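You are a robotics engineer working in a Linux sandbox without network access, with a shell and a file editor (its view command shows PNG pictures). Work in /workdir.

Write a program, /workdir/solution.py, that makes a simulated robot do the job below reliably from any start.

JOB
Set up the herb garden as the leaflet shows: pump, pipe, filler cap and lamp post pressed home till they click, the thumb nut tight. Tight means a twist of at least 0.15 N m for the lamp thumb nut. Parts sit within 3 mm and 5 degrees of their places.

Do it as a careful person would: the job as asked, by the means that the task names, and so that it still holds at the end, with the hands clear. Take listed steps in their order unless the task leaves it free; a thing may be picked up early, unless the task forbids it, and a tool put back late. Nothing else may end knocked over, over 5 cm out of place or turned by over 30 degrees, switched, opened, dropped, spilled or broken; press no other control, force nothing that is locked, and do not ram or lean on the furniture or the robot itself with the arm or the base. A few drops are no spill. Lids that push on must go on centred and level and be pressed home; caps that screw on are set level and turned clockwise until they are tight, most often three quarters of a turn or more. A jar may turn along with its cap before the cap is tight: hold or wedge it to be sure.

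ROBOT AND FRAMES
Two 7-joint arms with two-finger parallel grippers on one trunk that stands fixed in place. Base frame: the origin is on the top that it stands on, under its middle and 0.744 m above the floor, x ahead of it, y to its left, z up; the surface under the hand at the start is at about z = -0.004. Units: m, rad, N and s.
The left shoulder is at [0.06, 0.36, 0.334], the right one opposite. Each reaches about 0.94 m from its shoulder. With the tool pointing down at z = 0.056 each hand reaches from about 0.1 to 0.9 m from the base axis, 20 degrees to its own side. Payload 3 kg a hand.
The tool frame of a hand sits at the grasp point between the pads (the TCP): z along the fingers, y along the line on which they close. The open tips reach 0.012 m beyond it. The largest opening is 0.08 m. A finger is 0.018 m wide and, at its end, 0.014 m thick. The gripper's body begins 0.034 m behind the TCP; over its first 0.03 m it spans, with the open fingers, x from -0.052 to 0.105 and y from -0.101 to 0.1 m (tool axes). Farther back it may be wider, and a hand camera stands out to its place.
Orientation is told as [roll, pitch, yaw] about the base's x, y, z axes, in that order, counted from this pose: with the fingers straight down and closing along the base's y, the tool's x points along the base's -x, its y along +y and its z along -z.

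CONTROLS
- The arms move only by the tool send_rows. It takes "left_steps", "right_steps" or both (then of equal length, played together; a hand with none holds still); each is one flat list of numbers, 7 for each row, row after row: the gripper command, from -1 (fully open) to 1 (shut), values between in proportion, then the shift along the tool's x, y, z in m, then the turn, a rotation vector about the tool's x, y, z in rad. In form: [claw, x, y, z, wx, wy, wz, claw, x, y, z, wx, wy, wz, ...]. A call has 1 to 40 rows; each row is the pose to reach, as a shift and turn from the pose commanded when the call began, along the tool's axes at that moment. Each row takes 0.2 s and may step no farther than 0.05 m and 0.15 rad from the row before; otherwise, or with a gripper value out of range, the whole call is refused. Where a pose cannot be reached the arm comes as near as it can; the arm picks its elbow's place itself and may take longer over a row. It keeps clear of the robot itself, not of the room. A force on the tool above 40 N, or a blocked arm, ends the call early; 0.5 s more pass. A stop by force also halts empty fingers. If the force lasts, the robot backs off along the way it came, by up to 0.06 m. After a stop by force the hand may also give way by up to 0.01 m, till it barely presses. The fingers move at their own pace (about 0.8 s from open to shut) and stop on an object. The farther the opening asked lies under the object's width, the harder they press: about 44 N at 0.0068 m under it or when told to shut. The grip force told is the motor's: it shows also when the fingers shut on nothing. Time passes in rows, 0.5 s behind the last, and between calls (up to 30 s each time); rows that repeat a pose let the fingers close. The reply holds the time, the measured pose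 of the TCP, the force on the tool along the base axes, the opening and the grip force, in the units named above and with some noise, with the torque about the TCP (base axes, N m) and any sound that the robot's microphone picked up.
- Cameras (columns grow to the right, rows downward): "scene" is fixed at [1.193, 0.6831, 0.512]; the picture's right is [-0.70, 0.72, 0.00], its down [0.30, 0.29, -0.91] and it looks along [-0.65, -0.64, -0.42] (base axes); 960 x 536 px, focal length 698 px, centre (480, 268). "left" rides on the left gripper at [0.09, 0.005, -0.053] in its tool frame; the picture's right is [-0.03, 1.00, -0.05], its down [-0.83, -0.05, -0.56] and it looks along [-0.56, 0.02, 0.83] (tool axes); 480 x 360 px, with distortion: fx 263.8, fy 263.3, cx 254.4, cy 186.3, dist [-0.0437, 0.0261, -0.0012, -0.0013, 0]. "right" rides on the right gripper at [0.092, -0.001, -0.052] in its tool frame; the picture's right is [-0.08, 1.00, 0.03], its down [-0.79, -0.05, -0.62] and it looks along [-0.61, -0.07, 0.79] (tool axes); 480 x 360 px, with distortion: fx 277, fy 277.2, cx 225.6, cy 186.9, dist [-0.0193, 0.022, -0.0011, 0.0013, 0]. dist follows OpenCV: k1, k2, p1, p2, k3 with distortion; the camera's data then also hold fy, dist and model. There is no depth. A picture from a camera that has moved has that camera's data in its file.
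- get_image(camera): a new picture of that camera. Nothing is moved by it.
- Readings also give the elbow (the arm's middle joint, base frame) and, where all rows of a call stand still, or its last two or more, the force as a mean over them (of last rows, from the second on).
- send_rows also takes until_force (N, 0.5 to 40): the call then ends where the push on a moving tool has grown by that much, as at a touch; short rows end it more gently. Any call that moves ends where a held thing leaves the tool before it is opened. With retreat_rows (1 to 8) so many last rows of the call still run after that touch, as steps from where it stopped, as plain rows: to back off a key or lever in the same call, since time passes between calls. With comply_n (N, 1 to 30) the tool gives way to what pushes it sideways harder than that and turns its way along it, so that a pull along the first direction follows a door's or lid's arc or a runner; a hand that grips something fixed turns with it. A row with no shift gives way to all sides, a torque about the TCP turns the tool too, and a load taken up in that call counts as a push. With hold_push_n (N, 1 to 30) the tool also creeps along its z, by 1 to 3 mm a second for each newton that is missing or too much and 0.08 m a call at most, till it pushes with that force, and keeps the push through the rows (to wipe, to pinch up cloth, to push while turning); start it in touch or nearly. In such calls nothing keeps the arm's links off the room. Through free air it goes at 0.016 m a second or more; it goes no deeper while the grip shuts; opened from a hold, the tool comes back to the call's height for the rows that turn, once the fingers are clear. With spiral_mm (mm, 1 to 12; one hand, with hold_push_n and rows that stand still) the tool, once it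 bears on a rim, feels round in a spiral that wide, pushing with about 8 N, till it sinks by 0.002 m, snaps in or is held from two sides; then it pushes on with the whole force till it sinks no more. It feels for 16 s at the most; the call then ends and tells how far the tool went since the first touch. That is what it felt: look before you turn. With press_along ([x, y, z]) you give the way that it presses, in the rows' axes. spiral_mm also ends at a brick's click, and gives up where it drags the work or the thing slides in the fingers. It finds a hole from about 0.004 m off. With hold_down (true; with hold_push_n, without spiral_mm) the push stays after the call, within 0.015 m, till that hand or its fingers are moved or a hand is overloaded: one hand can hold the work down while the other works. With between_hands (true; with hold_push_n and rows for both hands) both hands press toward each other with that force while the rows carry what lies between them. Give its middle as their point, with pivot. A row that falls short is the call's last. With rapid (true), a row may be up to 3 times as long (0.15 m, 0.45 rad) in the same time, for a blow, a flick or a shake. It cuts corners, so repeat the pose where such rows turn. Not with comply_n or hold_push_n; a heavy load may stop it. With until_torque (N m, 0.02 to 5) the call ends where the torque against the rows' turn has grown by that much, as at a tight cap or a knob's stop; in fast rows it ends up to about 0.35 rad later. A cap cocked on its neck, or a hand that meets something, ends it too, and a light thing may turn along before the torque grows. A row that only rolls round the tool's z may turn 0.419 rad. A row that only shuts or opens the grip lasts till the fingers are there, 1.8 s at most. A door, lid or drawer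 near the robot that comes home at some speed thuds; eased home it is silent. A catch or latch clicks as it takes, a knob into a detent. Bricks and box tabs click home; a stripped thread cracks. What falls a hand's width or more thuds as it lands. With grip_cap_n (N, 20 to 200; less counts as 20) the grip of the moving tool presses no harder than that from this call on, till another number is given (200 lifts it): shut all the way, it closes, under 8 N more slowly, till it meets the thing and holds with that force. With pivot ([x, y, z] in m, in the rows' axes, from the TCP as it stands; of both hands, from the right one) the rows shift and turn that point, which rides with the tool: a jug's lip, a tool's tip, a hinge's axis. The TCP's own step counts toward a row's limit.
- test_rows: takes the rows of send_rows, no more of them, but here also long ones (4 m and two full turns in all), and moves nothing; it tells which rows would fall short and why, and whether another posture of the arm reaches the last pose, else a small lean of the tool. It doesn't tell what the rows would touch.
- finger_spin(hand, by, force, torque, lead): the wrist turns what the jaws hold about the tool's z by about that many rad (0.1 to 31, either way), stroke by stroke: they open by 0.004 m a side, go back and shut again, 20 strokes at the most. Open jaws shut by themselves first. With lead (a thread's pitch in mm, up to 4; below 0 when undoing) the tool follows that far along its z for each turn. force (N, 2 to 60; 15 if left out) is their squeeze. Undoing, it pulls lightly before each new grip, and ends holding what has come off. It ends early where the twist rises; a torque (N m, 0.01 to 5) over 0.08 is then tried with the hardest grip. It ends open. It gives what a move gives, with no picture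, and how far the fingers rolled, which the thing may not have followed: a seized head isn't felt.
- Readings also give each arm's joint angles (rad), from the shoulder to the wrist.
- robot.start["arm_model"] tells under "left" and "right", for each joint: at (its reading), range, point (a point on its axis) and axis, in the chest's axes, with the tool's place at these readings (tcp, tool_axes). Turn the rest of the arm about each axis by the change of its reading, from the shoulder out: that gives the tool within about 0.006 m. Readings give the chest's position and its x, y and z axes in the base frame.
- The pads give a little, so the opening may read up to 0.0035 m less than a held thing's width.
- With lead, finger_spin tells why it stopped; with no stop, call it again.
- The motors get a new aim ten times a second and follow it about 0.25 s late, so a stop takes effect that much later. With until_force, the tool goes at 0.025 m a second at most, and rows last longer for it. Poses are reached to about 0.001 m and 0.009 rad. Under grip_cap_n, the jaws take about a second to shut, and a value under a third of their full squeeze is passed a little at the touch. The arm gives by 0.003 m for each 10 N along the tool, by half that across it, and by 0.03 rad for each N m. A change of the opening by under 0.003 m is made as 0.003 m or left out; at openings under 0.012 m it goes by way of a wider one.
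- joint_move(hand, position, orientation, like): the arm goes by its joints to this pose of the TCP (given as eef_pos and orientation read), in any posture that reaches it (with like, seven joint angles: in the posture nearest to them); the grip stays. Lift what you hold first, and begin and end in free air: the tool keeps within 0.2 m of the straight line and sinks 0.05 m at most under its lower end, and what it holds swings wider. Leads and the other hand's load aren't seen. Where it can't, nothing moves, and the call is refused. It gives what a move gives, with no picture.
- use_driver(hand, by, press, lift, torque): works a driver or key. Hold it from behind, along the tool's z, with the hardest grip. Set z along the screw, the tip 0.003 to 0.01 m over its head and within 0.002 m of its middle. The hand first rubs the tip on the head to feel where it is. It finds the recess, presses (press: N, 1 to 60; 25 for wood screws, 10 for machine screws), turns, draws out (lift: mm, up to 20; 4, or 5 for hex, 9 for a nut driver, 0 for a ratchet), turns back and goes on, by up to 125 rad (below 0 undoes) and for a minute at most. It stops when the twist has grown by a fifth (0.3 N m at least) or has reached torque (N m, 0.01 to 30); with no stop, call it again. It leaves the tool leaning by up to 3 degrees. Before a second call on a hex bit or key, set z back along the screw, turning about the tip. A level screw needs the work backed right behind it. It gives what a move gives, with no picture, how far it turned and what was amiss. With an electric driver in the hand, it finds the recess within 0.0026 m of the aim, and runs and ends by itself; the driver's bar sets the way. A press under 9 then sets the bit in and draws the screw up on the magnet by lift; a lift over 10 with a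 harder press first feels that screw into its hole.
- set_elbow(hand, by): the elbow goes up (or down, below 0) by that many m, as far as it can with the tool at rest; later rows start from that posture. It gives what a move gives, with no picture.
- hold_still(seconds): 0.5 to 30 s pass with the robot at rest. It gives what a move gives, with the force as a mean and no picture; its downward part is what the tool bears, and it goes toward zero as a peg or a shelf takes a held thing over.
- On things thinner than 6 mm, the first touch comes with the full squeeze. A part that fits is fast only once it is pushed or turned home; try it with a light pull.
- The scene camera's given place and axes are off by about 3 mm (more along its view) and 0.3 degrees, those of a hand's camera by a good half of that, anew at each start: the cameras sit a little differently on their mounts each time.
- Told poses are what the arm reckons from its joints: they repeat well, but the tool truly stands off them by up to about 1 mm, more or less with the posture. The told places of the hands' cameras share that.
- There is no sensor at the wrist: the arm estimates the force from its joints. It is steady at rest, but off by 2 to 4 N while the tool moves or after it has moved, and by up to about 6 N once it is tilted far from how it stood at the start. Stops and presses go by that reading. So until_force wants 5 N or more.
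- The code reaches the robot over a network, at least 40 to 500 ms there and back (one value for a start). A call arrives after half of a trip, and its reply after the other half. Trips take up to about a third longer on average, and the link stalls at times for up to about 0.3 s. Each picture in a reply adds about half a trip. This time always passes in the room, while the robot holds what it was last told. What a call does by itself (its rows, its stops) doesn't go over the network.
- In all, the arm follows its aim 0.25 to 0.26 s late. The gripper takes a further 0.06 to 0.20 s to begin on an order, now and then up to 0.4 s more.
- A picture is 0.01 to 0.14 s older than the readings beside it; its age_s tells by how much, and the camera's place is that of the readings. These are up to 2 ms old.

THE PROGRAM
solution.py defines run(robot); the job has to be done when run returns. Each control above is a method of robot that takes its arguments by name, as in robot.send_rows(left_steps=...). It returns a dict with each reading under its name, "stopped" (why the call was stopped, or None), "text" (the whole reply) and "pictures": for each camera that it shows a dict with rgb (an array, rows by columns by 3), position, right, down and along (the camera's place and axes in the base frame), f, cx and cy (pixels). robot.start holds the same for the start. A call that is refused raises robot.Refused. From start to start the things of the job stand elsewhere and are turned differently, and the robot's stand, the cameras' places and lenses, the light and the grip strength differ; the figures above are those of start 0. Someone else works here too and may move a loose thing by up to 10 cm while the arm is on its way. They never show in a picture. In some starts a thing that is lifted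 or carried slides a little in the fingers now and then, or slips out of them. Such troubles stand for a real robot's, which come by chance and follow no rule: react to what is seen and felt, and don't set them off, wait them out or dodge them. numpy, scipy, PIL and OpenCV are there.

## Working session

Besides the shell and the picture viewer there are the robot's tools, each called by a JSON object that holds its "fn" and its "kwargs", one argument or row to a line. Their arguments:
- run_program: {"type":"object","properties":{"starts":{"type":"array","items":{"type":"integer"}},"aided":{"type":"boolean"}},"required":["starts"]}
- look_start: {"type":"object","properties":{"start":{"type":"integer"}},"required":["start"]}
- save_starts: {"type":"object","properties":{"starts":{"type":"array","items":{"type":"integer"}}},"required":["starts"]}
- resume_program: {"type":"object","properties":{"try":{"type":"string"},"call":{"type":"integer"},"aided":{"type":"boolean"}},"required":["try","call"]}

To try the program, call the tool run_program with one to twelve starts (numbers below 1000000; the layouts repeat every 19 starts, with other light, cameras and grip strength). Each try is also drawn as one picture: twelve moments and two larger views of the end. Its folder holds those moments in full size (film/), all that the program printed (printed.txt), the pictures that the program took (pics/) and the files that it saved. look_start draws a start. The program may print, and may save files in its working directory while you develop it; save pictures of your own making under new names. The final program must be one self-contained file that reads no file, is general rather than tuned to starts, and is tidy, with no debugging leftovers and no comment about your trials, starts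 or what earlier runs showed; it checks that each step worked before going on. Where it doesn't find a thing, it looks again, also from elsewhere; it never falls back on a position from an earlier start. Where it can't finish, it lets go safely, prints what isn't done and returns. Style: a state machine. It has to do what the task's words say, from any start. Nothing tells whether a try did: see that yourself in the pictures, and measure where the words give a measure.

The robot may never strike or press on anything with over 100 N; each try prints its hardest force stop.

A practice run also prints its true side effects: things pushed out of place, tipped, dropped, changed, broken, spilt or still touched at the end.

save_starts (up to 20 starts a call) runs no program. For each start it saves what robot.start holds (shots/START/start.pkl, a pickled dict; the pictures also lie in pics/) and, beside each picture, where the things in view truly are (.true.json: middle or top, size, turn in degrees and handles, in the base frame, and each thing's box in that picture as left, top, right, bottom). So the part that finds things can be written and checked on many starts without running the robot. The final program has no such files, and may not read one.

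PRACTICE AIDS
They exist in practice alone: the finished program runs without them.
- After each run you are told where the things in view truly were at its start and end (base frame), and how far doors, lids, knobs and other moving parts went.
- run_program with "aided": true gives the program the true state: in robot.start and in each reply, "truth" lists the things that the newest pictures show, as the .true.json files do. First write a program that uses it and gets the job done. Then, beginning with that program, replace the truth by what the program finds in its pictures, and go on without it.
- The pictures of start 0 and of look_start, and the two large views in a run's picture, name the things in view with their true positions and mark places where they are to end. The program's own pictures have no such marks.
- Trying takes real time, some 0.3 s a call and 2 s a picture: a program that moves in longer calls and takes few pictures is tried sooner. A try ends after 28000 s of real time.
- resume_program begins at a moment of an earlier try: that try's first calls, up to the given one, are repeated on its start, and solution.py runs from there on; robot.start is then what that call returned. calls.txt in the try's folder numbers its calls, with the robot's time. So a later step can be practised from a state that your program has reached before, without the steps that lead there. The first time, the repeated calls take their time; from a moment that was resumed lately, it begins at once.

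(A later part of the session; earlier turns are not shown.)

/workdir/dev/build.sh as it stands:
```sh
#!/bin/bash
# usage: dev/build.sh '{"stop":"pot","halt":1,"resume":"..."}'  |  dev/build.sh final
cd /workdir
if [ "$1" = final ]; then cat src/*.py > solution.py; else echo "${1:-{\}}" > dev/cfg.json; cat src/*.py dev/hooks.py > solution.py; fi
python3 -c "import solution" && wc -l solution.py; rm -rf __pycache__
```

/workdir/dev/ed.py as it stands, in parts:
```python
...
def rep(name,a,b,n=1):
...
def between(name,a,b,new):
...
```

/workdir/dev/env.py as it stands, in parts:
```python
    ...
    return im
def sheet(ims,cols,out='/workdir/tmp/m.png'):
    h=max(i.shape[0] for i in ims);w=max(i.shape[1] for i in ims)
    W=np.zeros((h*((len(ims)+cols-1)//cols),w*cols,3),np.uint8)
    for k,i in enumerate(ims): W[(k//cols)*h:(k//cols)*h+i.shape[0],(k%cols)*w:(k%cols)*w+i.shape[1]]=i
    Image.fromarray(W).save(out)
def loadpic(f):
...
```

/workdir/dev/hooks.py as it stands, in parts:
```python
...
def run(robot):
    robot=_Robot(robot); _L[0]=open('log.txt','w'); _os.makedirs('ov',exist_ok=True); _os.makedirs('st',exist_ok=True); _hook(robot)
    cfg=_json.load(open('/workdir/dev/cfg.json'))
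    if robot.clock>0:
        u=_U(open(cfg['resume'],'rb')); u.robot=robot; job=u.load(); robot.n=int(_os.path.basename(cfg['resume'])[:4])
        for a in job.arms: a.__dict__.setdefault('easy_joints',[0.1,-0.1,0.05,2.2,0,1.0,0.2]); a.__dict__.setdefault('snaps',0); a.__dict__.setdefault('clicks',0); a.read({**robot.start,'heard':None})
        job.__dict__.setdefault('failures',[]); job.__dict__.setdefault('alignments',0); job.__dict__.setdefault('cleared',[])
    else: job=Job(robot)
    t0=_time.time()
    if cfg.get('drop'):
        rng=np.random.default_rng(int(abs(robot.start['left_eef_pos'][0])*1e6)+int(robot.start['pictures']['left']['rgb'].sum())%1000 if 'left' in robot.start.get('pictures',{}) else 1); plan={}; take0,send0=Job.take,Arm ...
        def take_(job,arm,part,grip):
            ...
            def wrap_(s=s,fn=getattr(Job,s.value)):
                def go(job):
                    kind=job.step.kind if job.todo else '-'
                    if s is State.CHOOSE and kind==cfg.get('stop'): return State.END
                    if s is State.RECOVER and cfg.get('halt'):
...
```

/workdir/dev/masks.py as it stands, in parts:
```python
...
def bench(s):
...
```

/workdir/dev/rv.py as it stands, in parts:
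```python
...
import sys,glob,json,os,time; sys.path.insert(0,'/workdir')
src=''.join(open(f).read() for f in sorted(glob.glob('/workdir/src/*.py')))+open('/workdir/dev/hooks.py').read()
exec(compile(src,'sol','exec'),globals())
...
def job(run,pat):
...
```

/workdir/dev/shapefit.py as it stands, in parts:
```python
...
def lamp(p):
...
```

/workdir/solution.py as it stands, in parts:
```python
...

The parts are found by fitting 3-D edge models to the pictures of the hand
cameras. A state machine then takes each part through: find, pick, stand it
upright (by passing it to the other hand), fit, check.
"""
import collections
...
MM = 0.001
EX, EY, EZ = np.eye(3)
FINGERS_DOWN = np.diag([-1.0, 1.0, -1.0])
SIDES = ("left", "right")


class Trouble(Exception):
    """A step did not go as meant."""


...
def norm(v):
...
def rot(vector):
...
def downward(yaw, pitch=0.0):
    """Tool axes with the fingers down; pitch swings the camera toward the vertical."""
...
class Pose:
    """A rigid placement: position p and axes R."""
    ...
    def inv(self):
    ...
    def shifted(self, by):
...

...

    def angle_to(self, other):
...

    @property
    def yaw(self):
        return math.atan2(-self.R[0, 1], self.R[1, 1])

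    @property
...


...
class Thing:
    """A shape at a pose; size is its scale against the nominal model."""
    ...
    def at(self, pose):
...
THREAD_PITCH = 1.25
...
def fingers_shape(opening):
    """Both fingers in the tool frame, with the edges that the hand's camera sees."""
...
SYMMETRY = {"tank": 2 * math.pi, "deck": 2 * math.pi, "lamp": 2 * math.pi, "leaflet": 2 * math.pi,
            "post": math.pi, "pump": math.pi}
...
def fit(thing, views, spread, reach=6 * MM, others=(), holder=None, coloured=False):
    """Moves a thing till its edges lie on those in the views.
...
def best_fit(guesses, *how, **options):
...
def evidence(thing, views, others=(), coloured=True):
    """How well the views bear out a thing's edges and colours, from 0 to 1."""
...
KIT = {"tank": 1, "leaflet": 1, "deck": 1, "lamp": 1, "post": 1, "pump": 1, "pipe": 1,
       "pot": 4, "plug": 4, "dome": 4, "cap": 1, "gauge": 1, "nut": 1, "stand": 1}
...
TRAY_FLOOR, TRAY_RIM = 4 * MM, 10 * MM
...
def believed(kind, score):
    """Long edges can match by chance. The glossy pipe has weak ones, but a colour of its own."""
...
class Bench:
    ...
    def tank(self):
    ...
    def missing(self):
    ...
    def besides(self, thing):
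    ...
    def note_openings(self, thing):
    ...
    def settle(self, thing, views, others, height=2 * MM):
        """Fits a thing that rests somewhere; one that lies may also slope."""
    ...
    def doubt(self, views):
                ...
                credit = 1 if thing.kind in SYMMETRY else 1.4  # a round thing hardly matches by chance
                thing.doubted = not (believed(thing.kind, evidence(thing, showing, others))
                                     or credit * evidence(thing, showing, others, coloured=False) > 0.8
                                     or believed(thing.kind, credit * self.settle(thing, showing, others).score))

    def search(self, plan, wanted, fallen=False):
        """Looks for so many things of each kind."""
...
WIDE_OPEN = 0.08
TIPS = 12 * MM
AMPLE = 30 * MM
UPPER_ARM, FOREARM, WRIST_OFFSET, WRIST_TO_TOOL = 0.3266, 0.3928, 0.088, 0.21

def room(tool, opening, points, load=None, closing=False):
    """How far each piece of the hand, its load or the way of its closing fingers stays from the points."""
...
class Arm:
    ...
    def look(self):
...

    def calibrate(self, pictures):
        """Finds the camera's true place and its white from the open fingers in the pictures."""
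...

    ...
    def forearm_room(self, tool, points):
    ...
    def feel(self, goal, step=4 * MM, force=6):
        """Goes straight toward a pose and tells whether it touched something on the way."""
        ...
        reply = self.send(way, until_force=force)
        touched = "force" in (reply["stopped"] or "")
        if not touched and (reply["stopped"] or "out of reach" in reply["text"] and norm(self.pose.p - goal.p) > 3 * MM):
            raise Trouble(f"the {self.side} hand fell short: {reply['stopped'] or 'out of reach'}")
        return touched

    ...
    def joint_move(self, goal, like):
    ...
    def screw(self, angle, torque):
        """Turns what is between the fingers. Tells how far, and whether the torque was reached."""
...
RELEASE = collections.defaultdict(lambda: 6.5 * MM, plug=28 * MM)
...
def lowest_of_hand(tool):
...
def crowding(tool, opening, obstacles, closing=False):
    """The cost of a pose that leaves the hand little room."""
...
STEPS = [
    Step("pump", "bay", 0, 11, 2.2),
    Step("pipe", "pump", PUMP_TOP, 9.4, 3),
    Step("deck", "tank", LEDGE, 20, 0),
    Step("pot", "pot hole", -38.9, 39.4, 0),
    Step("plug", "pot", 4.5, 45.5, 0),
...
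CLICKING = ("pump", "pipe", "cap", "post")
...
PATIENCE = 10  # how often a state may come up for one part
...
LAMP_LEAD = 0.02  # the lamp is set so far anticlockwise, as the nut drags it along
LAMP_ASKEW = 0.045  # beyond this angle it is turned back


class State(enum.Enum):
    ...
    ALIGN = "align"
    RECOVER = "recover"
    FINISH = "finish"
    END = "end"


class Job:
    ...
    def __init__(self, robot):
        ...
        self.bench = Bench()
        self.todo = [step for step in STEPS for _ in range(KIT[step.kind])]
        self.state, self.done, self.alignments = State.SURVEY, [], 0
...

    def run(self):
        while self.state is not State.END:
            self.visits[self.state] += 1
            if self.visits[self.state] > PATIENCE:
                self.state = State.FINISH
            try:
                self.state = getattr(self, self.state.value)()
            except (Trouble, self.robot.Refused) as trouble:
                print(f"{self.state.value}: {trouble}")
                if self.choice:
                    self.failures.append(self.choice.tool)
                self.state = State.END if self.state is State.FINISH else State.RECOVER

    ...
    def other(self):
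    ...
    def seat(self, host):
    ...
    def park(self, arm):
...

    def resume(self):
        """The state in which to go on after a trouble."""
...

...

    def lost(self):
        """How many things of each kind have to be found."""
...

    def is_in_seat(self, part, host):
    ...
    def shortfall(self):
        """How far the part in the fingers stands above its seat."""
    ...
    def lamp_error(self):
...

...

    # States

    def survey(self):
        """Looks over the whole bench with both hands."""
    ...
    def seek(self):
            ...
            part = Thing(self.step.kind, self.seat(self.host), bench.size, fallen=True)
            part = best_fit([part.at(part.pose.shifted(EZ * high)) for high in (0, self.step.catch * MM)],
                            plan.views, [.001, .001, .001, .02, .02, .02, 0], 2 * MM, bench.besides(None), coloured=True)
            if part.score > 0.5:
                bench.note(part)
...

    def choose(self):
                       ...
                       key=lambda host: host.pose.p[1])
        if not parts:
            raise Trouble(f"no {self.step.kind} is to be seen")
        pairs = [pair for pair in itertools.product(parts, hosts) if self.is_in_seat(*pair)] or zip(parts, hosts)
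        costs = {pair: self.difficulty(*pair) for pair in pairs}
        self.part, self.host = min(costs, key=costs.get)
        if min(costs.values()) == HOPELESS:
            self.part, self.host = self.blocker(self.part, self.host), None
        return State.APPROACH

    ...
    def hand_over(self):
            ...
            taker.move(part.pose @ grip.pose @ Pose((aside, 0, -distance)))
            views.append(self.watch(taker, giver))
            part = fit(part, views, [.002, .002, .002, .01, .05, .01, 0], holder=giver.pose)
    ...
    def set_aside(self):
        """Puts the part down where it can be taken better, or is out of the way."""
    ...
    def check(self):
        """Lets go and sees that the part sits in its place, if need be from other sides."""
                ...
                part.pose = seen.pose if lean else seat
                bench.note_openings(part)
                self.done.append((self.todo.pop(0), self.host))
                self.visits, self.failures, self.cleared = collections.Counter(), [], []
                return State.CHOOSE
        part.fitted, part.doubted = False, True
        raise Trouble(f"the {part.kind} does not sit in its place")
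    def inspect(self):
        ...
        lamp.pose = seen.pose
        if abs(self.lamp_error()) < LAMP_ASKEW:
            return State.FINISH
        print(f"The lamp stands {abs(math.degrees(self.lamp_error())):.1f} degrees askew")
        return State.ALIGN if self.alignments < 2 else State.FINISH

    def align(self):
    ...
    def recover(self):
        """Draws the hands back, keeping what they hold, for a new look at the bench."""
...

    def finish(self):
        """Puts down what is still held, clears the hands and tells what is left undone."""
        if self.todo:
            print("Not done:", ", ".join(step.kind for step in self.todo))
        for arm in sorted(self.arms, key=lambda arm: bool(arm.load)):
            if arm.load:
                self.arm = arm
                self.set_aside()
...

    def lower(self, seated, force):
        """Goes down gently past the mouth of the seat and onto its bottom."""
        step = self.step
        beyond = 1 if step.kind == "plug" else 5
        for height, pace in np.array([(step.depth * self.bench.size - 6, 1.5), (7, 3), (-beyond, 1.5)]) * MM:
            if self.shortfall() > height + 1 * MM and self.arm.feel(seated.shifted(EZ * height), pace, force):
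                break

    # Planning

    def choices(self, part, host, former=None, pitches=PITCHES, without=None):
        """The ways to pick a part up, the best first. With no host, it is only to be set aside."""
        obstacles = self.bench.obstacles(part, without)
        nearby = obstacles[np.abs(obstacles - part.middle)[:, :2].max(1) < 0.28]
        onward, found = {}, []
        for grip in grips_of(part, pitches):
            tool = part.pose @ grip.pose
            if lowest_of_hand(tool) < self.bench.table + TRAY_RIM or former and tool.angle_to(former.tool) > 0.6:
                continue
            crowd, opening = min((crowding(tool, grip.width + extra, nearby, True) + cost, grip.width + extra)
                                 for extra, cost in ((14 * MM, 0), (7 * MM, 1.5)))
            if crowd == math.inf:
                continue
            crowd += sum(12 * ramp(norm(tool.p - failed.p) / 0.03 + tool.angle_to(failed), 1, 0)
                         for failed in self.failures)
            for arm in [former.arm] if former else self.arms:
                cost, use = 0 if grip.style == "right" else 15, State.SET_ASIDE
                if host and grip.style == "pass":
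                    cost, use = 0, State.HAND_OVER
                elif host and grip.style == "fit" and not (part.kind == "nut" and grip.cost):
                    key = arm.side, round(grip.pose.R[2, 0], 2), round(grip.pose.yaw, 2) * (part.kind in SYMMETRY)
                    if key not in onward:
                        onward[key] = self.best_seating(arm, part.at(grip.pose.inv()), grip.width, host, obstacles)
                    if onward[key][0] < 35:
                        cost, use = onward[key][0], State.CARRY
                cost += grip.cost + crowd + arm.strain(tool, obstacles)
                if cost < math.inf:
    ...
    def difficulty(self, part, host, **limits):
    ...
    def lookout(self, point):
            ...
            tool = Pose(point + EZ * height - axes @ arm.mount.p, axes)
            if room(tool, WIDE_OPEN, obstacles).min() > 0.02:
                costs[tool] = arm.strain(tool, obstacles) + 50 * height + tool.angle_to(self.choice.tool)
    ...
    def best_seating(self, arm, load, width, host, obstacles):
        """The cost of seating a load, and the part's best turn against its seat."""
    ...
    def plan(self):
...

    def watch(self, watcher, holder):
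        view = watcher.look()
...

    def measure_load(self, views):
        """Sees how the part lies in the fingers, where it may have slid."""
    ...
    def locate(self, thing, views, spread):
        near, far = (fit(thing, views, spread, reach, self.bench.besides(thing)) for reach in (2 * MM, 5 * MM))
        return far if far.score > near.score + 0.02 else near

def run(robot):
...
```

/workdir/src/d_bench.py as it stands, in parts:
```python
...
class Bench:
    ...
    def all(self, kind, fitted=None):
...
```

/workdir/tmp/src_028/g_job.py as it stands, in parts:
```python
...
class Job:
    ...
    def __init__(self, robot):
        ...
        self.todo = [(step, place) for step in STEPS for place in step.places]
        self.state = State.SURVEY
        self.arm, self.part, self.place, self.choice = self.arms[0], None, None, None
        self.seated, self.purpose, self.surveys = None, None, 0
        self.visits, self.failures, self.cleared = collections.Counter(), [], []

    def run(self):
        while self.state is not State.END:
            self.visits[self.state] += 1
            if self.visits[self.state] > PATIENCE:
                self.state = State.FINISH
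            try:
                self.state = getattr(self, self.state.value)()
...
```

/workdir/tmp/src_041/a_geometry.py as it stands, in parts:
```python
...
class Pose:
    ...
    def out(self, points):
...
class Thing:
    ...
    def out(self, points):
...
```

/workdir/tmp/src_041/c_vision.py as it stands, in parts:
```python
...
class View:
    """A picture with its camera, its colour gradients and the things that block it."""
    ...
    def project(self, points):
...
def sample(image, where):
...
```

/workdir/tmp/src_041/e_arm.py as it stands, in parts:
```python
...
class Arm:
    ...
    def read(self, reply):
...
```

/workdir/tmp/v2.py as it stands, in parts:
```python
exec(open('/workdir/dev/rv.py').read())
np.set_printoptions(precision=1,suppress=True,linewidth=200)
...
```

View /workdir/runs/043_start111/film.png

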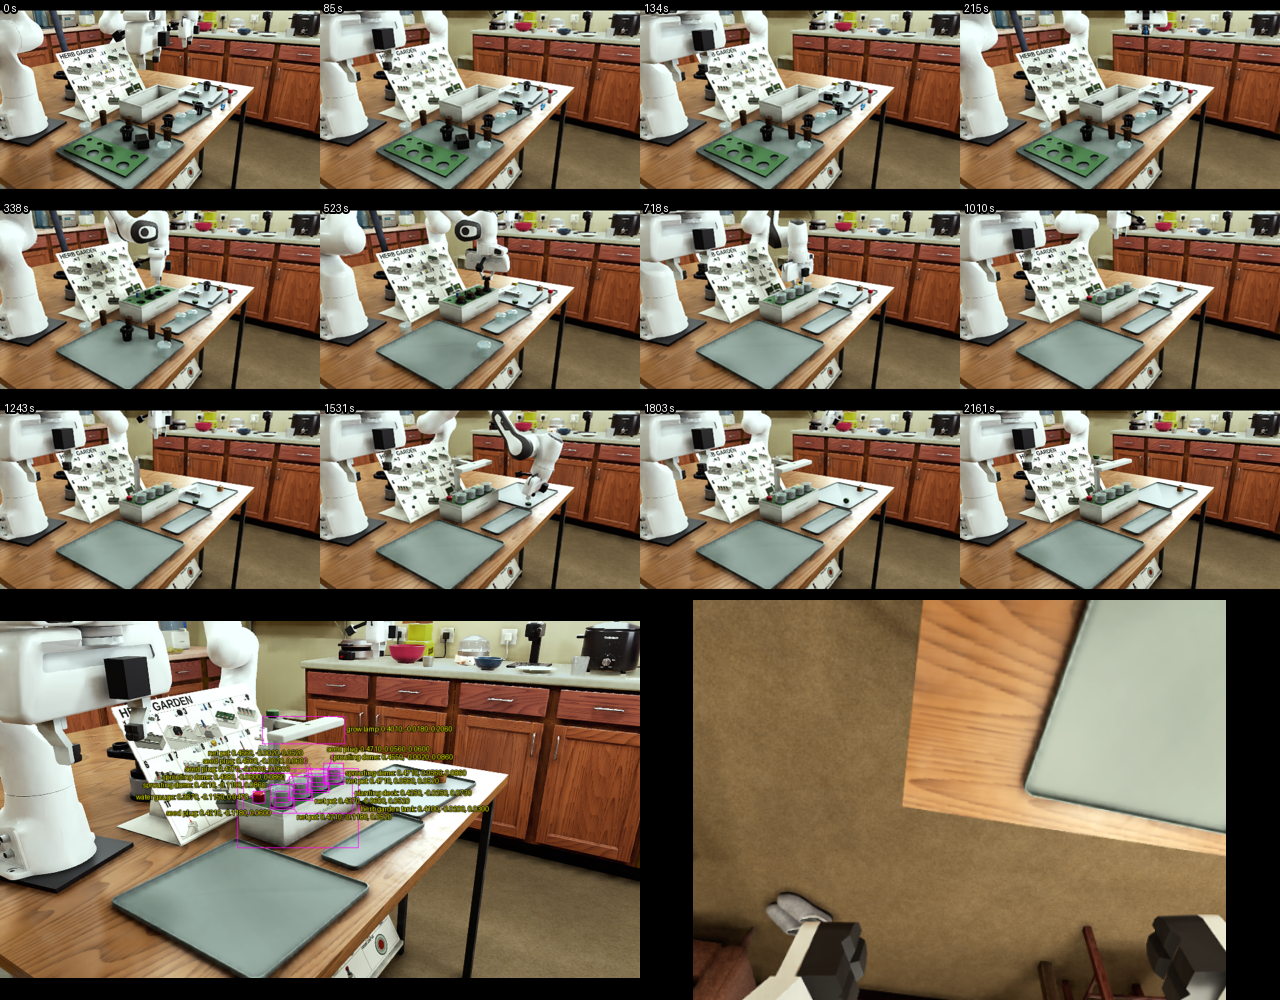

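```bash
cd /workdir && cat runs/043_start111/printed.txt | head -30; ls runs/043_start111/film; awk 'length>110' src/*.py | wc -l; awk 'length>120' src/*.py; cat dev/ed.py
```

```text
grasp: the post has slipped out
hand_over: the post has slipped out
grasp: the lamp has slipped out
grasp: the lamp has slipped out
grasp: the nut has slipped out
set_aside: the nut has slipped out
grasp: the nut has slipped out
grasp: the nut has slipped out
carry: the nut has slipped out
set_aside: the nut has slipped out
00_0s.png
01_85s.png
02_134s.png
03_215s.png
04_338s.png
05_523s.png
06_718s.png
07_1010s.png
08_1243s.png
09_1531s.png
10_1803s.png
11_2161s.png
19
        if not touched and (reply["stopped"] or "out of reach" in reply["text"] and norm(self.pose.p - goal.p) > 3 * MM):
                            plan.views, [.001, .001, .001, .02, .02, .02, 0], 2 * MM, bench.besides(None), coloured=True)
                    options.append((cost + crowding(tool, arm.width + RELEASE[part.kind] + 4 * MM, obstacles), tool, there))
import glob
def rep(name,a,b,n=1):
    f=glob.glob(f'/workdir/src/{name}*.py')[0] if '/' not in name else name; s=open(f).read()
    assert s.count(a)>=1 and (n!=1 or s.count(a)==1),(f,s.count(a),a[:80])
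    open(f,'w').write(s.replace(a,b))
def between(name,a,b,new):
    f=glob.glob(f'/workdir/src/{name}*.py')[0] if '/' not in name else name; s=open(f).read()
    i=s.index(a); j=s.index(b,i+1) if b else len(s)
    open(f,'w').write(s[:i]+new+s[j:])
```

```bash
cd /workdir && cat dev/env.py | head -30; cat > tmp/lf.py <<'E'
exec(open('/workdir/dev/rv.py').read())
ims=[]
for d in sorted(glob.glob('/workdir/runs/04[123]_*'))[:24]:
    r=os.path.basename(d)
    try: j=job(r,'*choose')
    except Exception as e: continue
    lf=j.bench.all('leaflet')[0]
    f=sorted(glob.glob(d+'/pics/*scene*.png'))[0]; v=View(loadpic(f))
    xs=np.linspace(-210,210,300); ks=np.linspace(1,0,215)
    g=np.array([[(x,152*k,265*k) for x in xs] for k in ks])
    im=sample(v.rgb,v.project(lf.out(g))); cv2.putText(im,r[9:],(240,18),0,.6,(255,0,0),2); ims.append(im)
while len(ims)%6: ims.append(ims[0]*0)
cv2.imwrite('/workdir/tmp/m.png',np.vstack([np.hstack(ims[i:i+6]) for i in range(0,len(ims),6)])[...,::-1])
E
dev/py tmp/lf.py
```

```text
import glob,pickle,sys,json,time
from PIL import Image
for _f in sorted(glob.glob('/workdir/src/*.py')):
    exec(compile(open(_f).read(),_f,'exec'),globals())
np.set_printoptions(precision=4,suppress=True,linewidth=160)
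def draw(view,things,k=3,crop=None,others=(),size=None):
    im=cv2.resize(view.rgb,None,fx=k,fy=k,interpolation=cv2.INTER_CUBIC); allp=[]
    for t in things:
        l,p,n=view.edges_of(t,[o for o in others if o is not t]); allp.append(p)
        for q in p: cv2.circle(im,tuple(np.round(((q+.5)*k-.5)*4).astype(int).tolist()),4,(255,0,255),-1,cv2.LINE_AA,2)
    if size:
        p=np.vstack(allp); c=((p.min(0)+p.max(0))/2*k) if len(p) else np.array([240,180])*k
        if crop is not None: c=view.project(np.array(crop))*k
        im=cv2.getRectSubPix(im,size,(float(int(c[0]))+.5,float(int(c[1]))+.5))
    return im
def sheet(ims,cols,out='/workdir/tmp/m.png'):
    h=max(i.shape[0] for i in ims);w=max(i.shape[1] for i in ims)
    W=np.zeros((h*((len(ims)+cols-1)//cols),w*cols,3),np.uint8)
    for k,i in enumerate(ims): W[(k//cols)*h:(k//cols)*h+i.shape[0],(k%cols)*w:(k%cols)*w+i.shape[1]]=i
    Image.fromarray(W).save(out)
def loadpic(f):
    d=json.load(open(f[:-4]+'.json')); d['rgb']=np.array(Image.open(f).convert('RGB')); return d
def ray(v,uv):
    K=np.array([[v.focal[0],0,v.centre[0]],[0,v.focal[1],v.centre[1]],[0,0,1]])
    n=cv2.undistortPoints(np.array(uv,float).reshape(-1,1,2),K,v.dist).ravel()
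    return unit(v.pose.R@np.r_[n,1])
def tri(obs):
    A=0;b=0
    for v,uv in obs:
        r=ray(v,uv); M=np.eye(3)-np.outer(r,r); A=A+M; b=b+M@v.pose.p
```

View /workdir/tmp/m.png

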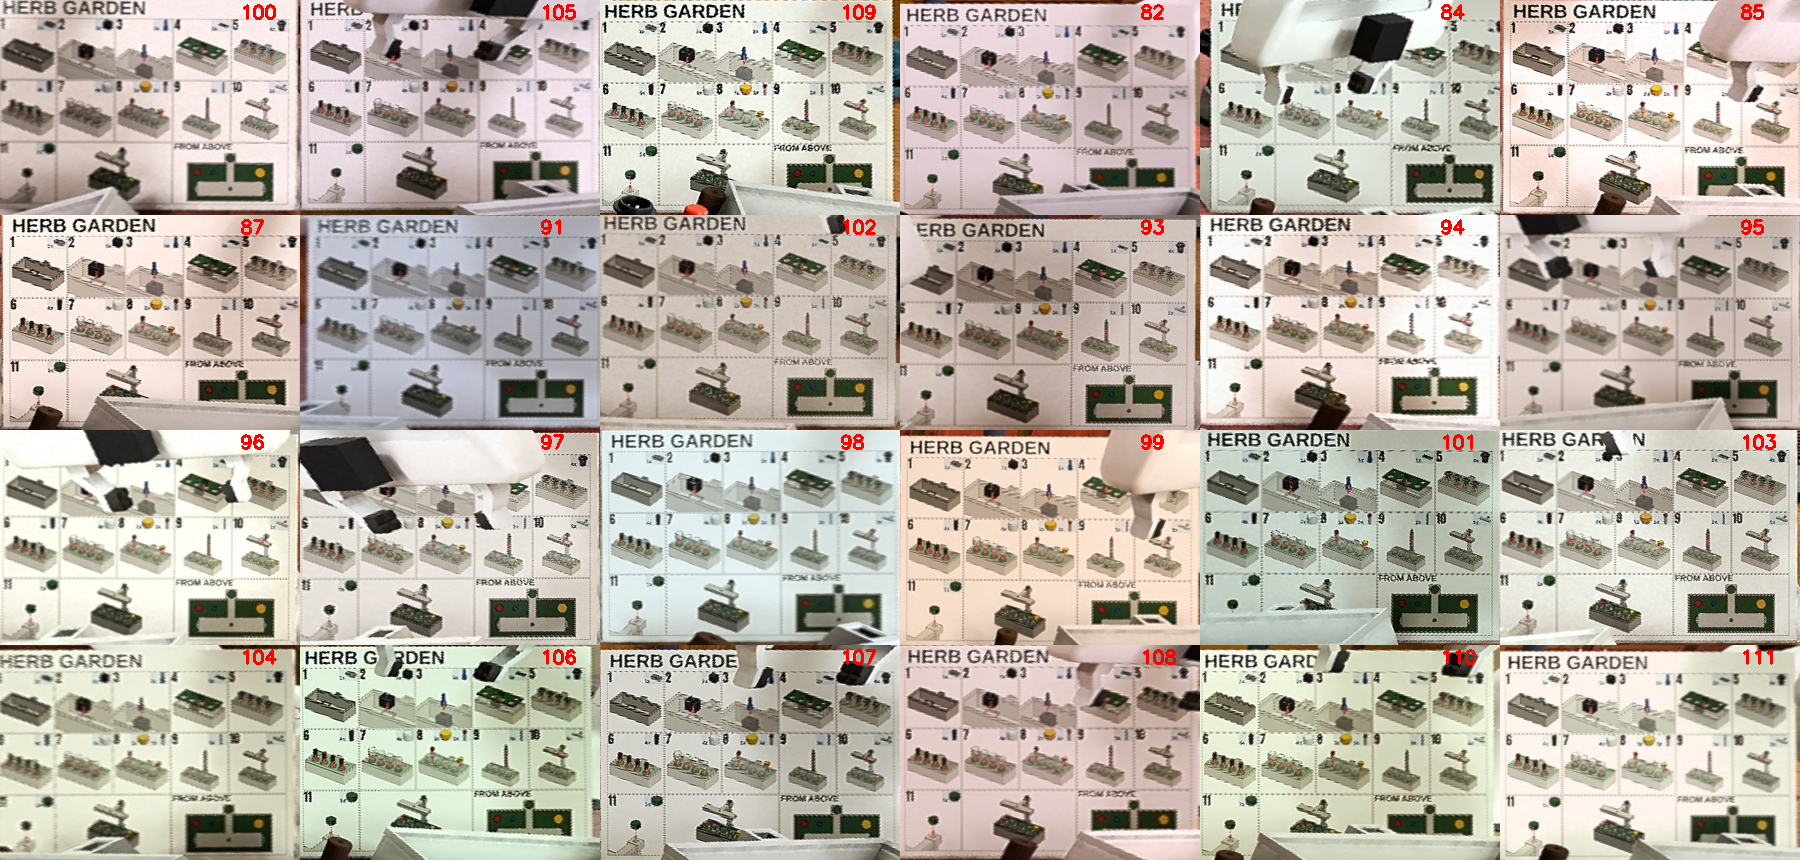

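```bash
cd /workdir && cp -r src tmp/src_043 && sed -n '60,64p' runs/043_start111/calls.txt | cut -c1-250; grep -c snap runs/043_start111/calls.txt; grep finger_spin runs/043_start111/calls.txt | cut -c1-250; awk 'length>110 {print FILENAME":"FNR": "$0}' src/*.py; python3 -m pyflakes --version; python3 -m pycodestyle --version; python3 -m black --version
```

```text
60 138.2 s get_image
61 138.6 s test_rows
62 140.7 s send_rows
63 140.8 s get_image
64 142.6 s send_rows
0
1202 2082.7 s finger_spin
1204 2150.9 s finger_spin
src/d_bench.py:123:                                      or believed(thing.kind, credit * self.settle(thing, showing, others).score))
src/e_arm.py:17:         boxes += [((-10, inner, -36), (10, half + thick, end)), ((-10, -half - thick, -36), (10, -inner, end))]
src/e_arm.py:223:             if all(min(*room(tool, self.width, obstacles, self.load), self.forearm_room(tool, obstacles)) > 0.02
src/e_arm.py:257:         if not touched and (reply["stopped"] or "out of reach" in reply["text"] and norm(self.pose.p - goal.p) > 3 * MM):
src/e_arm.py:278:             self.read(self.robot.joint_move(hand=self.side, position=goal.p.tolist(), orientation=turn.tolist(),
src/g_job.py:172:                             plan.views, [.001, .001, .001, .02, .02, .02, 0], 2 * MM, bench.besides(None), coloured=True)
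src/g_job.py:185:         hosts = sorted((host for host in self.bench.all(self.step.host) if (self.step, host) not in self.done),
src/g_job.py:189:         pairs = [pair for pair in itertools.product(parts, hosts) if self.is_in_seat(*pair)] or zip(parts, hosts)
src/g_job.py:248:         meeting, facing = (Pose(place.p, downward(bearing - arm.sign * math.pi / 2, pitch)) for arm in (taker, giver))
src/g_job.py:337:             angle, tight = arm.screw(np.clip(2 * math.pi * self.shortfall() / MM / THREAD_PITCH + 5, 5, 25), torque)
src/g_job.py:363:             seen = fit(part.at(seat.shifted(drift)), [arm.look()], [reach / 3, reach / 3, .0003, lean, lean, .02, 0],
src/g_job.py:380:         guesses = [lamp.at(Pose(lamp.pose.p, rot(EZ * yaw) @ tank.pose.R)) for yaw in np.linspace(-0.1, 0.04, 8)]
src/g_job.py:450:             if lowest_of_hand(tool) < self.bench.table + TRAY_RIM or former and tool.angle_to(former.tool) > 0.6:
src/g_job.py:463:                     key = arm.side, round(grip.pose.R[2, 0], 2), round(grip.pose.yaw, 2) * (part.kind in SYMMETRY)
src/g_job.py:465:                         onward[key] = self.best_seating(arm, part.at(grip.pose.inv()), grip.width, host, obstacles)
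src/g_job.py:483:         costs = {thing: self.difficulty(thing, None) for thing in sorted(gaps, key=gaps.get)[:4] if gaps[thing] < 0.11}
src/g_job.py:524:                     options.append((cost + crowding(tool, arm.width + RELEASE[part.kind] + 4 * MM, obstacles), tool, there))
src/g_job.py:609:         if load.kind == "post" and len(views) == 1:  # its swing shows at its foot while that is clear of the socket
src/g_job.py:644:         near, far = (fit(thing, views, spread, reach, self.bench.besides(thing)) for reach in (2 * MM, 5 * MM))
python3.13: No module named pyflakes
python3.13: No module named pycodestyle
python3.13: No module named black
```

```bash
cd /workdir && cat > tmp/p.py <<'E'
exec(open('/workdir/dev/ed.py').read())
rep('a','''The parts are found by fitting 3-D edge models to the pictures of the hand
cameras. A state machine then takes each part through: find, pick, stand it
upright (by passing it to the other hand), fit, check.
"""''','''The parts are found by fitting 3-D edge models to the pictures of the hand cameras.
The state machine (Job) surveys the bench and then takes each part through

    CHOOSE > APPROACH > GRASP > [HAND_OVER] > CARRY > INSERT > [PRESS | TIGHTEN] > CHECK

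HAND_OVER stands a lying part upright, and SET_ASIDE shifts one that cannot be taken well where it is.
After the last part, INSPECT and ALIGN see that the lamp stands straight. Any trouble leads by RECOVER
to a new SURVEY, and to SEEK if something is missing. When one part takes too many tries, GIVE_UP puts
down what is held; FINISH clears the hands and tells what is left undone.
"""''')
rep('d','''                thing.doubted = not (believed(thing.kind, evidence(thing, showing, others))
                                     or credit * evidence(thing, showing, others, coloured=False) > 0.8
                                     or believed(thing.kind, credit * self.settle(thing, showing, others).score))
''','''                thing.doubted = not (
                    believed(thing.kind, evidence(thing, showing, others))
                    or credit * evidence(thing, showing, others, coloured=False) > 0.8
                    or believed(thing.kind, credit * self.settle(thing, showing, others).score))
''')
rep('e','''        boxes += [((-10, inner, -36), (10, half + thick, end)), ((-10, -half - thick, -36), (10, -inner, end))]
''','''        outer = half + thick
        boxes += [((-10, inner, -36), (10, outer, end)), ((-10, -outer, -36), (10, -inner, end))]
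''')
rep('e','''            if all(min(*room(tool, self.width, obstacles, self.load), self.forearm_room(tool, obstacles)) > 0.02
                   for tool in way):
''','''            if all(room(tool, self.width, obstacles, self.load).min() > CLEAR
                   and self.forearm_room(tool, obstacles) > CLEAR for tool in way):
''')
rep('e','''AMPLE = 30 * MM
''','''CLEAR, AMPLE = 20 * MM, 30 * MM  # gaps to the things on the bench
''')
rep('g','room(tool, WIDE_OPEN, obstacles).min() > 0.02','room(tool, WIDE_OPEN, obstacles).min() > CLEAR')
rep('e','''        touched = "force" in (reply["stopped"] or "")
        if not touched and (reply["stopped"] or "out of reach" in reply["text"] and norm(self.pose.p - goal.p) > 3 * MM):
''','''        touched = "force" in (reply["stopped"] or "")
        too_far = "out of reach" in reply["text"] and norm(self.pose.p - goal.p) > 3 * MM
        if not touched and (reply["stopped"] or too_far):
''')
rep('e','''            self.read(self.robot.joint_move(hand=self.side, position=goal.p.tolist(), orientation=turn.tolist(),
                                            like=like))
''','''            self.read(self.robot.joint_move(hand=self.side, position=goal.p.tolist(),
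                                            orientation=turn.tolist(), like=like))
''')
rep('g','''            part = best_fit([part.at(part.pose.shifted(EZ * high)) for high in (0, self.step.catch * MM)],
                            plan.views, [.001, .001, .001, .02, .02, .02, 0], 2 * MM, bench.besides(None), coloured=True)
''','''            guesses = [part.at(part.pose.shifted(EZ * high)) for high in (0, self.step.catch * MM)]
            part = best_fit(guesses, plan.views, [.001, .001, .001, .02, .02, .02, 0], 2 * MM,
                            bench.besides(None), coloured=True)
''')
rep('g','''        hosts = sorted((host for host in self.bench.all(self.step.host) if (self.step, host) not in self.done),
                       key=lambda host: host.pose.p[1])
        if not parts:
            raise Trouble(f"no {self.step.kind} is to be seen")
        pairs = [pair for pair in itertools.product(parts, hosts) if self.is_in_seat(*pair)] or zip(parts, hosts)
        costs = {pair: self.difficulty(*pair) for pair in pairs}
''','''        if not parts:
            raise Trouble(f"no {self.step.kind} is to be seen")
        hosts = [host for host in self.bench.all(self.step.host) if (self.step, host) not in self.done]
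        hosts.sort(key=lambda host: host.pose.p[1])
        begun = [pair for pair in itertools.product(parts, hosts) if self.is_in_seat(*pair)]
        costs = {pair: self.difficulty(*pair) for pair in begun or zip(parts, hosts)}
''')
rep('g','''        meeting, facing = (Pose(place.p, downward(bearing - arm.sign * math.pi / 2, pitch)) for arm in (taker, giver))
''','''        meeting, facing = (Pose(place.p, downward(bearing - arm.sign * math.pi / 2, pitch))
                           for arm in (taker, giver))
''')
rep('g','''            angle, tight = arm.screw(np.clip(2 * math.pi * self.shortfall() / MM / THREAD_PITCH + 5, 5, 25), torque)
''','''            to_go = 2 * math.pi * self.shortfall() / MM / THREAD_PITCH
            angle, tight = arm.screw(np.clip(to_go + 5, 5, 25), torque)
''')
rep('g','''            seen = fit(part.at(seat.shifted(drift)), [arm.look()], [reach / 3, reach / 3, .0003, lean, lean, .02, 0],
                       reach, bench.besides(part), coloured=not lean)
''','''            spread = [reach / 3, reach / 3, .0003, lean, lean, .02, 0]
            seen = fit(part.at(seat.shifted(drift)), [arm.look()], spread, reach, bench.besides(part),
                       coloured=not lean)
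''')
rep('g','''        guesses = [lamp.at(Pose(lamp.pose.p, rot(EZ * yaw) @ tank.pose.R)) for yaw in np.linspace(-0.1, 0.04, 8)]
''','''        guesses = [lamp.at(Pose(lamp.pose.p, rot(EZ * yaw) @ tank.pose.R))
                   for yaw in np.linspace(-0.1, 0.04, 8)]
''')
rep('g','''            if lowest_of_hand(tool) < self.bench.table + TRAY_RIM or former and tool.angle_to(former.tool) > 0.6:
                continue
''','''            too_low = lowest_of_hand(tool) < self.bench.table + TRAY_RIM
            if too_low or former and tool.angle_to(former.tool) > 0.6:
                continue
''')
rep('g','''                    key = arm.side, round(grip.pose.R[2, 0], 2), round(grip.pose.yaw, 2) * (part.kind in SYMMETRY)
                    if key not in onward:
                        onward[key] = self.best_seating(arm, part.at(grip.pose.inv()), grip.width, host, obstacles)
                    if onward[key][0] < 35:
                        cost, use = onward[key][0], State.CARRY
''','''                    key = arm, round(grip.pose.R[2, 0], 2), round(grip.pose.yaw, 2) * (part.kind in SYMMETRY)
                    if key not in onward:
                        load = part.at(grip.pose.inv())
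                        onward[key], _ = self.best_seating(arm, load, grip.width, host, obstacles)
                    if onward[key] < 35:
                        cost, use = onward[key], State.CARRY
''')
rep('g','''        costs = {thing: self.difficulty(thing, None) for thing in sorted(gaps, key=gaps.get)[:4] if gaps[thing] < 0.11}
''','''        costs = {thing: self.difficulty(thing, None)
                 for thing in sorted(gaps, key=gaps.get)[:4] if gaps[thing] < 0.11}
''')
rep('g','''                    options.append((cost + crowding(tool, arm.width + RELEASE[part.kind] + 4 * MM, obstacles), tool, there))
''','''                    cost += crowding(tool, arm.width + RELEASE[part.kind] + 4 * MM, obstacles)
                    options.append((cost, tool, there))
''')
rep('g','''        if load.kind == "post" and len(views) == 1:  # its swing shows at its foot while that is clear of the socket
''','''        if load.kind == "post" and len(views) == 1:  # its foot shows a swing while it is clear of the socket
''')
rep('g','''        near, far = (fit(thing, views, spread, reach, self.bench.besides(thing)) for reach in (2 * MM, 5 * MM))
''','''        others = self.bench.besides(thing)
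        near, far = (fit(thing, views, spread, reach, others) for reach in (2 * MM, 5 * MM))
''')
# state machine
rep('g','''    RECOVER = "recover"
''','''    RECOVER = "recover"
    GIVE_UP = "give_up"
''')
between('g','''    def run(self):''','''    @property
    def step(self):''','''    def run(self):
        while self.state is not State.END:
            if self.visits[self.state] >= PATIENCE:
                self.state = State.GIVE_UP
            self.visits[self.state] += 1
            try:
                self.state = getattr(self, self.state.value)()
            except (Trouble, self.robot.Refused, *BAD_DATA) as trouble:
                print(f"Trouble in {self.state.name}: {trouble}")
                self.state = self.after_trouble()

''')
rep('g','''class Trouble(Exception):
    """A step did not go as meant."""
''','''class Trouble(Exception):
    """A step did not go as meant."""
''') if False else None
rep('a','''SIDES = ("left", "right")
''','''SIDES = ("left", "right")
BAD_DATA = (ArithmeticError, LookupError, ValueError, cv2.error)  # what a useless picture can raise
''')
between('g','''    def resume(self):''','''    def lost(self):''','')
rep('g','''    # States

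''','''    def lower(self, seated, force):
        """Goes down gently past the mouth of the seat and onto its bottom."""
        mouth, beyond = self.step.depth * self.bench.size, 1 if self.step.kind == "plug" else 5
        for height, pace in np.array([(mouth - 6, 1.5), (7, 3), (-beyond, 1.5)]) * MM:
            if self.shortfall() > height + 1 * MM and self.arm.feel(seated.shifted(EZ * height), pace, force):
                break

    # Transitions that several states share

    def after_trouble(self):
        if self.state is State.FINISH:
            return State.END
        if self.state is State.GIVE_UP:
            return State.GIVE_UP if self.visits[State.GIVE_UP] < 3 else State.FINISH
        if self.choice:
            self.failures.append(self.choice.tool)
        return State.RECOVER

    def resume(self):
        """The state in which to go on after a look at the bench."""
        holders = [arm for arm in self.arms if arm.load]
        if not holders:
            return State.CHOOSE
        self.use(holders[0])
        would_topple = self.part.kind == "post" and self.purpose is State.CARRY
        return State.SET_ASIDE if self.visits[self.purpose] % 3 == 2 and not would_topple else self.purpose

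    def fasten(self):
        """The state that follows once a part is in its seat."""
        if self.step.kind == "nut":
            return State.TIGHTEN
        return State.PRESS if self.arm.clicks < 0 else State.CHECK

    # States

''')
between('g','''    def finish(self):''','''    # Planning''','''    def give_up(self):
        """Draws the hands back and puts down what they still hold."""
        self.recover()
        for arm in self.arms:
            if arm.load:
                self.use(arm)
                self.set_aside()
        return State.FINISH

    def finish(self):
        """Tells what is left undone and clears the hands."""
        undone = ", ".join(step.kind for step in self.todo)
        print(f"Not done: {undone}" if undone else "The herb garden is set up")
        for arm in self.arms:
            self.park(arm)
        return State.END

''')
rep('g','''                bench.note_openings(part)
                self.done.append((self.todo.pop(0), self.host))
                self.visits, self.failures, self.cleared = collections.Counter(), [], []
                return State.CHOOSE
''','''                bench.note_openings(part)
                self.tick_off()
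                return State.CHOOSE
''')
rep('g','''    def lower(self, seated, force):''','''    def tick_off(self):
        how = "tight" if self.step.kind == "nut" else "in place"
        if self.step.kind in CLICKING:
            how = "pressed home, but no click was heard" if self.arm.clicks < 0 else "clicked home"
        print(f"The {self.step.kind} is {how}")
        self.done.append((self.todo.pop(0), self.host))
        self.visits, self.failures, self.cleared = collections.Counter(), [], []

    def lower(self, seated, force):''')
E
python3 tmp/p.py && dev/build.sh final && awk 'length>110' solution.py; cat > tmp/unused.py <<'E'
import ast,re,collections
s=open('/workdir/solution.py').read(); t=ast.parse(s)
words=collections.Counter(re.findall(r'\w+',s))
for n in ast.walk(t):
    if isinstance(n,(ast.FunctionDef,ast.ClassDef)) and words[n.name]<2: print('def',n.name)
    if isinstance(n,ast.FunctionDef):
        st={x.id for x in ast.walk(n) if isinstance(x,ast.Name) and isinstance(x.ctx,ast.Store)}|{a.arg for a in n.args.args}
        ld={x.id for x in ast.walk(n) if isinstance(x,ast.Name) and isinstance(x.ctx,ast.Load)}
        if st-ld-{'_'}: print('local',n.name,st-ld)
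ld={x.id for x in ast.walk(t) if isinstance(x,ast.Name) and isinstance(x.ctx,ast.Load)}
for n in t.body:
    for x in ast.walk(n) if isinstance(n,ast.Assign) else []:
        if isinstance(x,ast.Name) and isinstance(x.ctx,ast.Store) and x.id not in ld: print('global',x.id)
sa={x.attr for x in ast.walk(t) if isinstance(x,ast.Attribute) and isinstance(x.ctx,ast.Store)}
la={x.attr for x in ast.walk(t) if isinstance(x,ast.Attribute) and isinstance(x.ctx,ast.Load)}
print('attr',sa-la)
E
python3 tmp/unused.py
```

```text
2160 solution.py
def __matmul__
local settle {'self'}
local take {'self'}
local watch {'self'}
attr set()
```

```bash
cd /workdir && cat > tmp/p.py <<'E'
exec(open('/workdir/dev/ed.py').read())
between('g','''    def watch(self, watcher, holder):''','''    def measure_load''','')
rep('g','self.watch(taker, giver)','taker.watch(giver)')
rep('e','''    def calibrate(self, pictures):''','''    def watch(self, other):
        """A view in which the other arm's hand blocks the sight too."""
        view = self.look()
        view.blockers += [Thing("hand", other.pose, 1),
                          Thing("fingers", other.pose, 1, fingers_shape(other.width))]
        return view

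    def calibrate(self, pictures):''')
rep('g','''LAMP_ASKEW = 0.045  # beyond this angle it is turned back
''','''LAMP_ASKEW = 0.045  # beyond this angle it is turned back
LAMP_TOLERANCE = math.radians(5)
''')
rep('g','''        if abs(self.lamp_error()) < LAMP_ASKEW:
            return State.FINISH
        print(f"The lamp stands {abs(math.degrees(self.lamp_error())):.1f} degrees askew")
        return State.ALIGN if self.alignments < 2 else State.FINISH
''','''        error = abs(self.lamp_error())
        print(f"The lamp stands {math.degrees(error):.1f} degrees off the tank's line")
        self.straight = error < LAMP_TOLERANCE
        return State.ALIGN if error > LAMP_ASKEW and self.alignments < 2 else State.FINISH
''')
rep('g','''        undone = ", ".join(step.kind for step in self.todo)
        print(f"Not done: {undone}" if undone else "The herb garden is set up")
''','''        if self.todo:
            print("Not done:", ", ".join(step.kind for step in self.todo))
        else:
            print("The herb garden is set up" if self.straight else "Not done: setting the lamp straight")
''')
between('g','''        self.todo = [step for''','''    def run(self):''','''        self.state = State.SURVEY
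        self.todo, self.done = [step for step in STEPS for _ in range(KIT[step.kind])], []
        self.pictures = {}  # of the newest survey, by arm
        self.alignments, self.straight = 0, False  # of the lamp
        # The work in hand: what goes where, how it is held and what for, and the tool's pose once it sits.
        self.arm, self.part, self.host = self.arms[0], None, None
        self.choice, self.purpose, self.seated = None, None, None
        # What has been tried for this part: states, grips that failed, and things that were set aside.
        self.visits, self.failures, self.cleared = collections.Counter(), [], []

''')
rep('/workdir/dev/hooks.py',"job.__dict__.setdefault('failures',[]);","job.__dict__.setdefault('failures',[]); job.__dict__.setdefault('straight',False);")
rep('/workdir/dev/hooks.py',"                    if s is State.CHOOSE and kind==cfg.get('stop')","                    if s.value==cfg.get('giveup'): return State.GIVE_UP\n                    if s is State.CHOOSE and kind==cfg.get('stop')")
E
python3 tmp/p.py && dev/build.sh final && awk 'length>110' solution.py; ls runs/041_start100/st | grep -E 'post|lamp|nut|end'
```

```text
2168 solution.py
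0446_approach_post.pkl
0446_choose_post.pkl
0454_grasp_post.pkl
0458_hand_over_post.pkl
0470_carry_post.pkl
0474_insert_post.pkl
0478_press_post.pkl
0479_check_post.pkl
0482_approach_lamp.pkl
0482_choose_lamp.pkl
0490_grasp_lamp.pkl
0494_carry_lamp.pkl
0498_insert_lamp.pkl
0502_check_lamp.pkl
0505_approach_nut.pkl
0505_choose_nut.pkl
0512_grasp_nut.pkl
0516_set_aside_nut.pkl
0520_approach_nut.pkl
0520_choose_nut.pkl
0527_grasp_nut.pkl
0531_carry_nut.pkl
0535_insert_nut.pkl
0541_tighten_nut.pkl
0547_check_nut.pkl
0554_end.pkl
```

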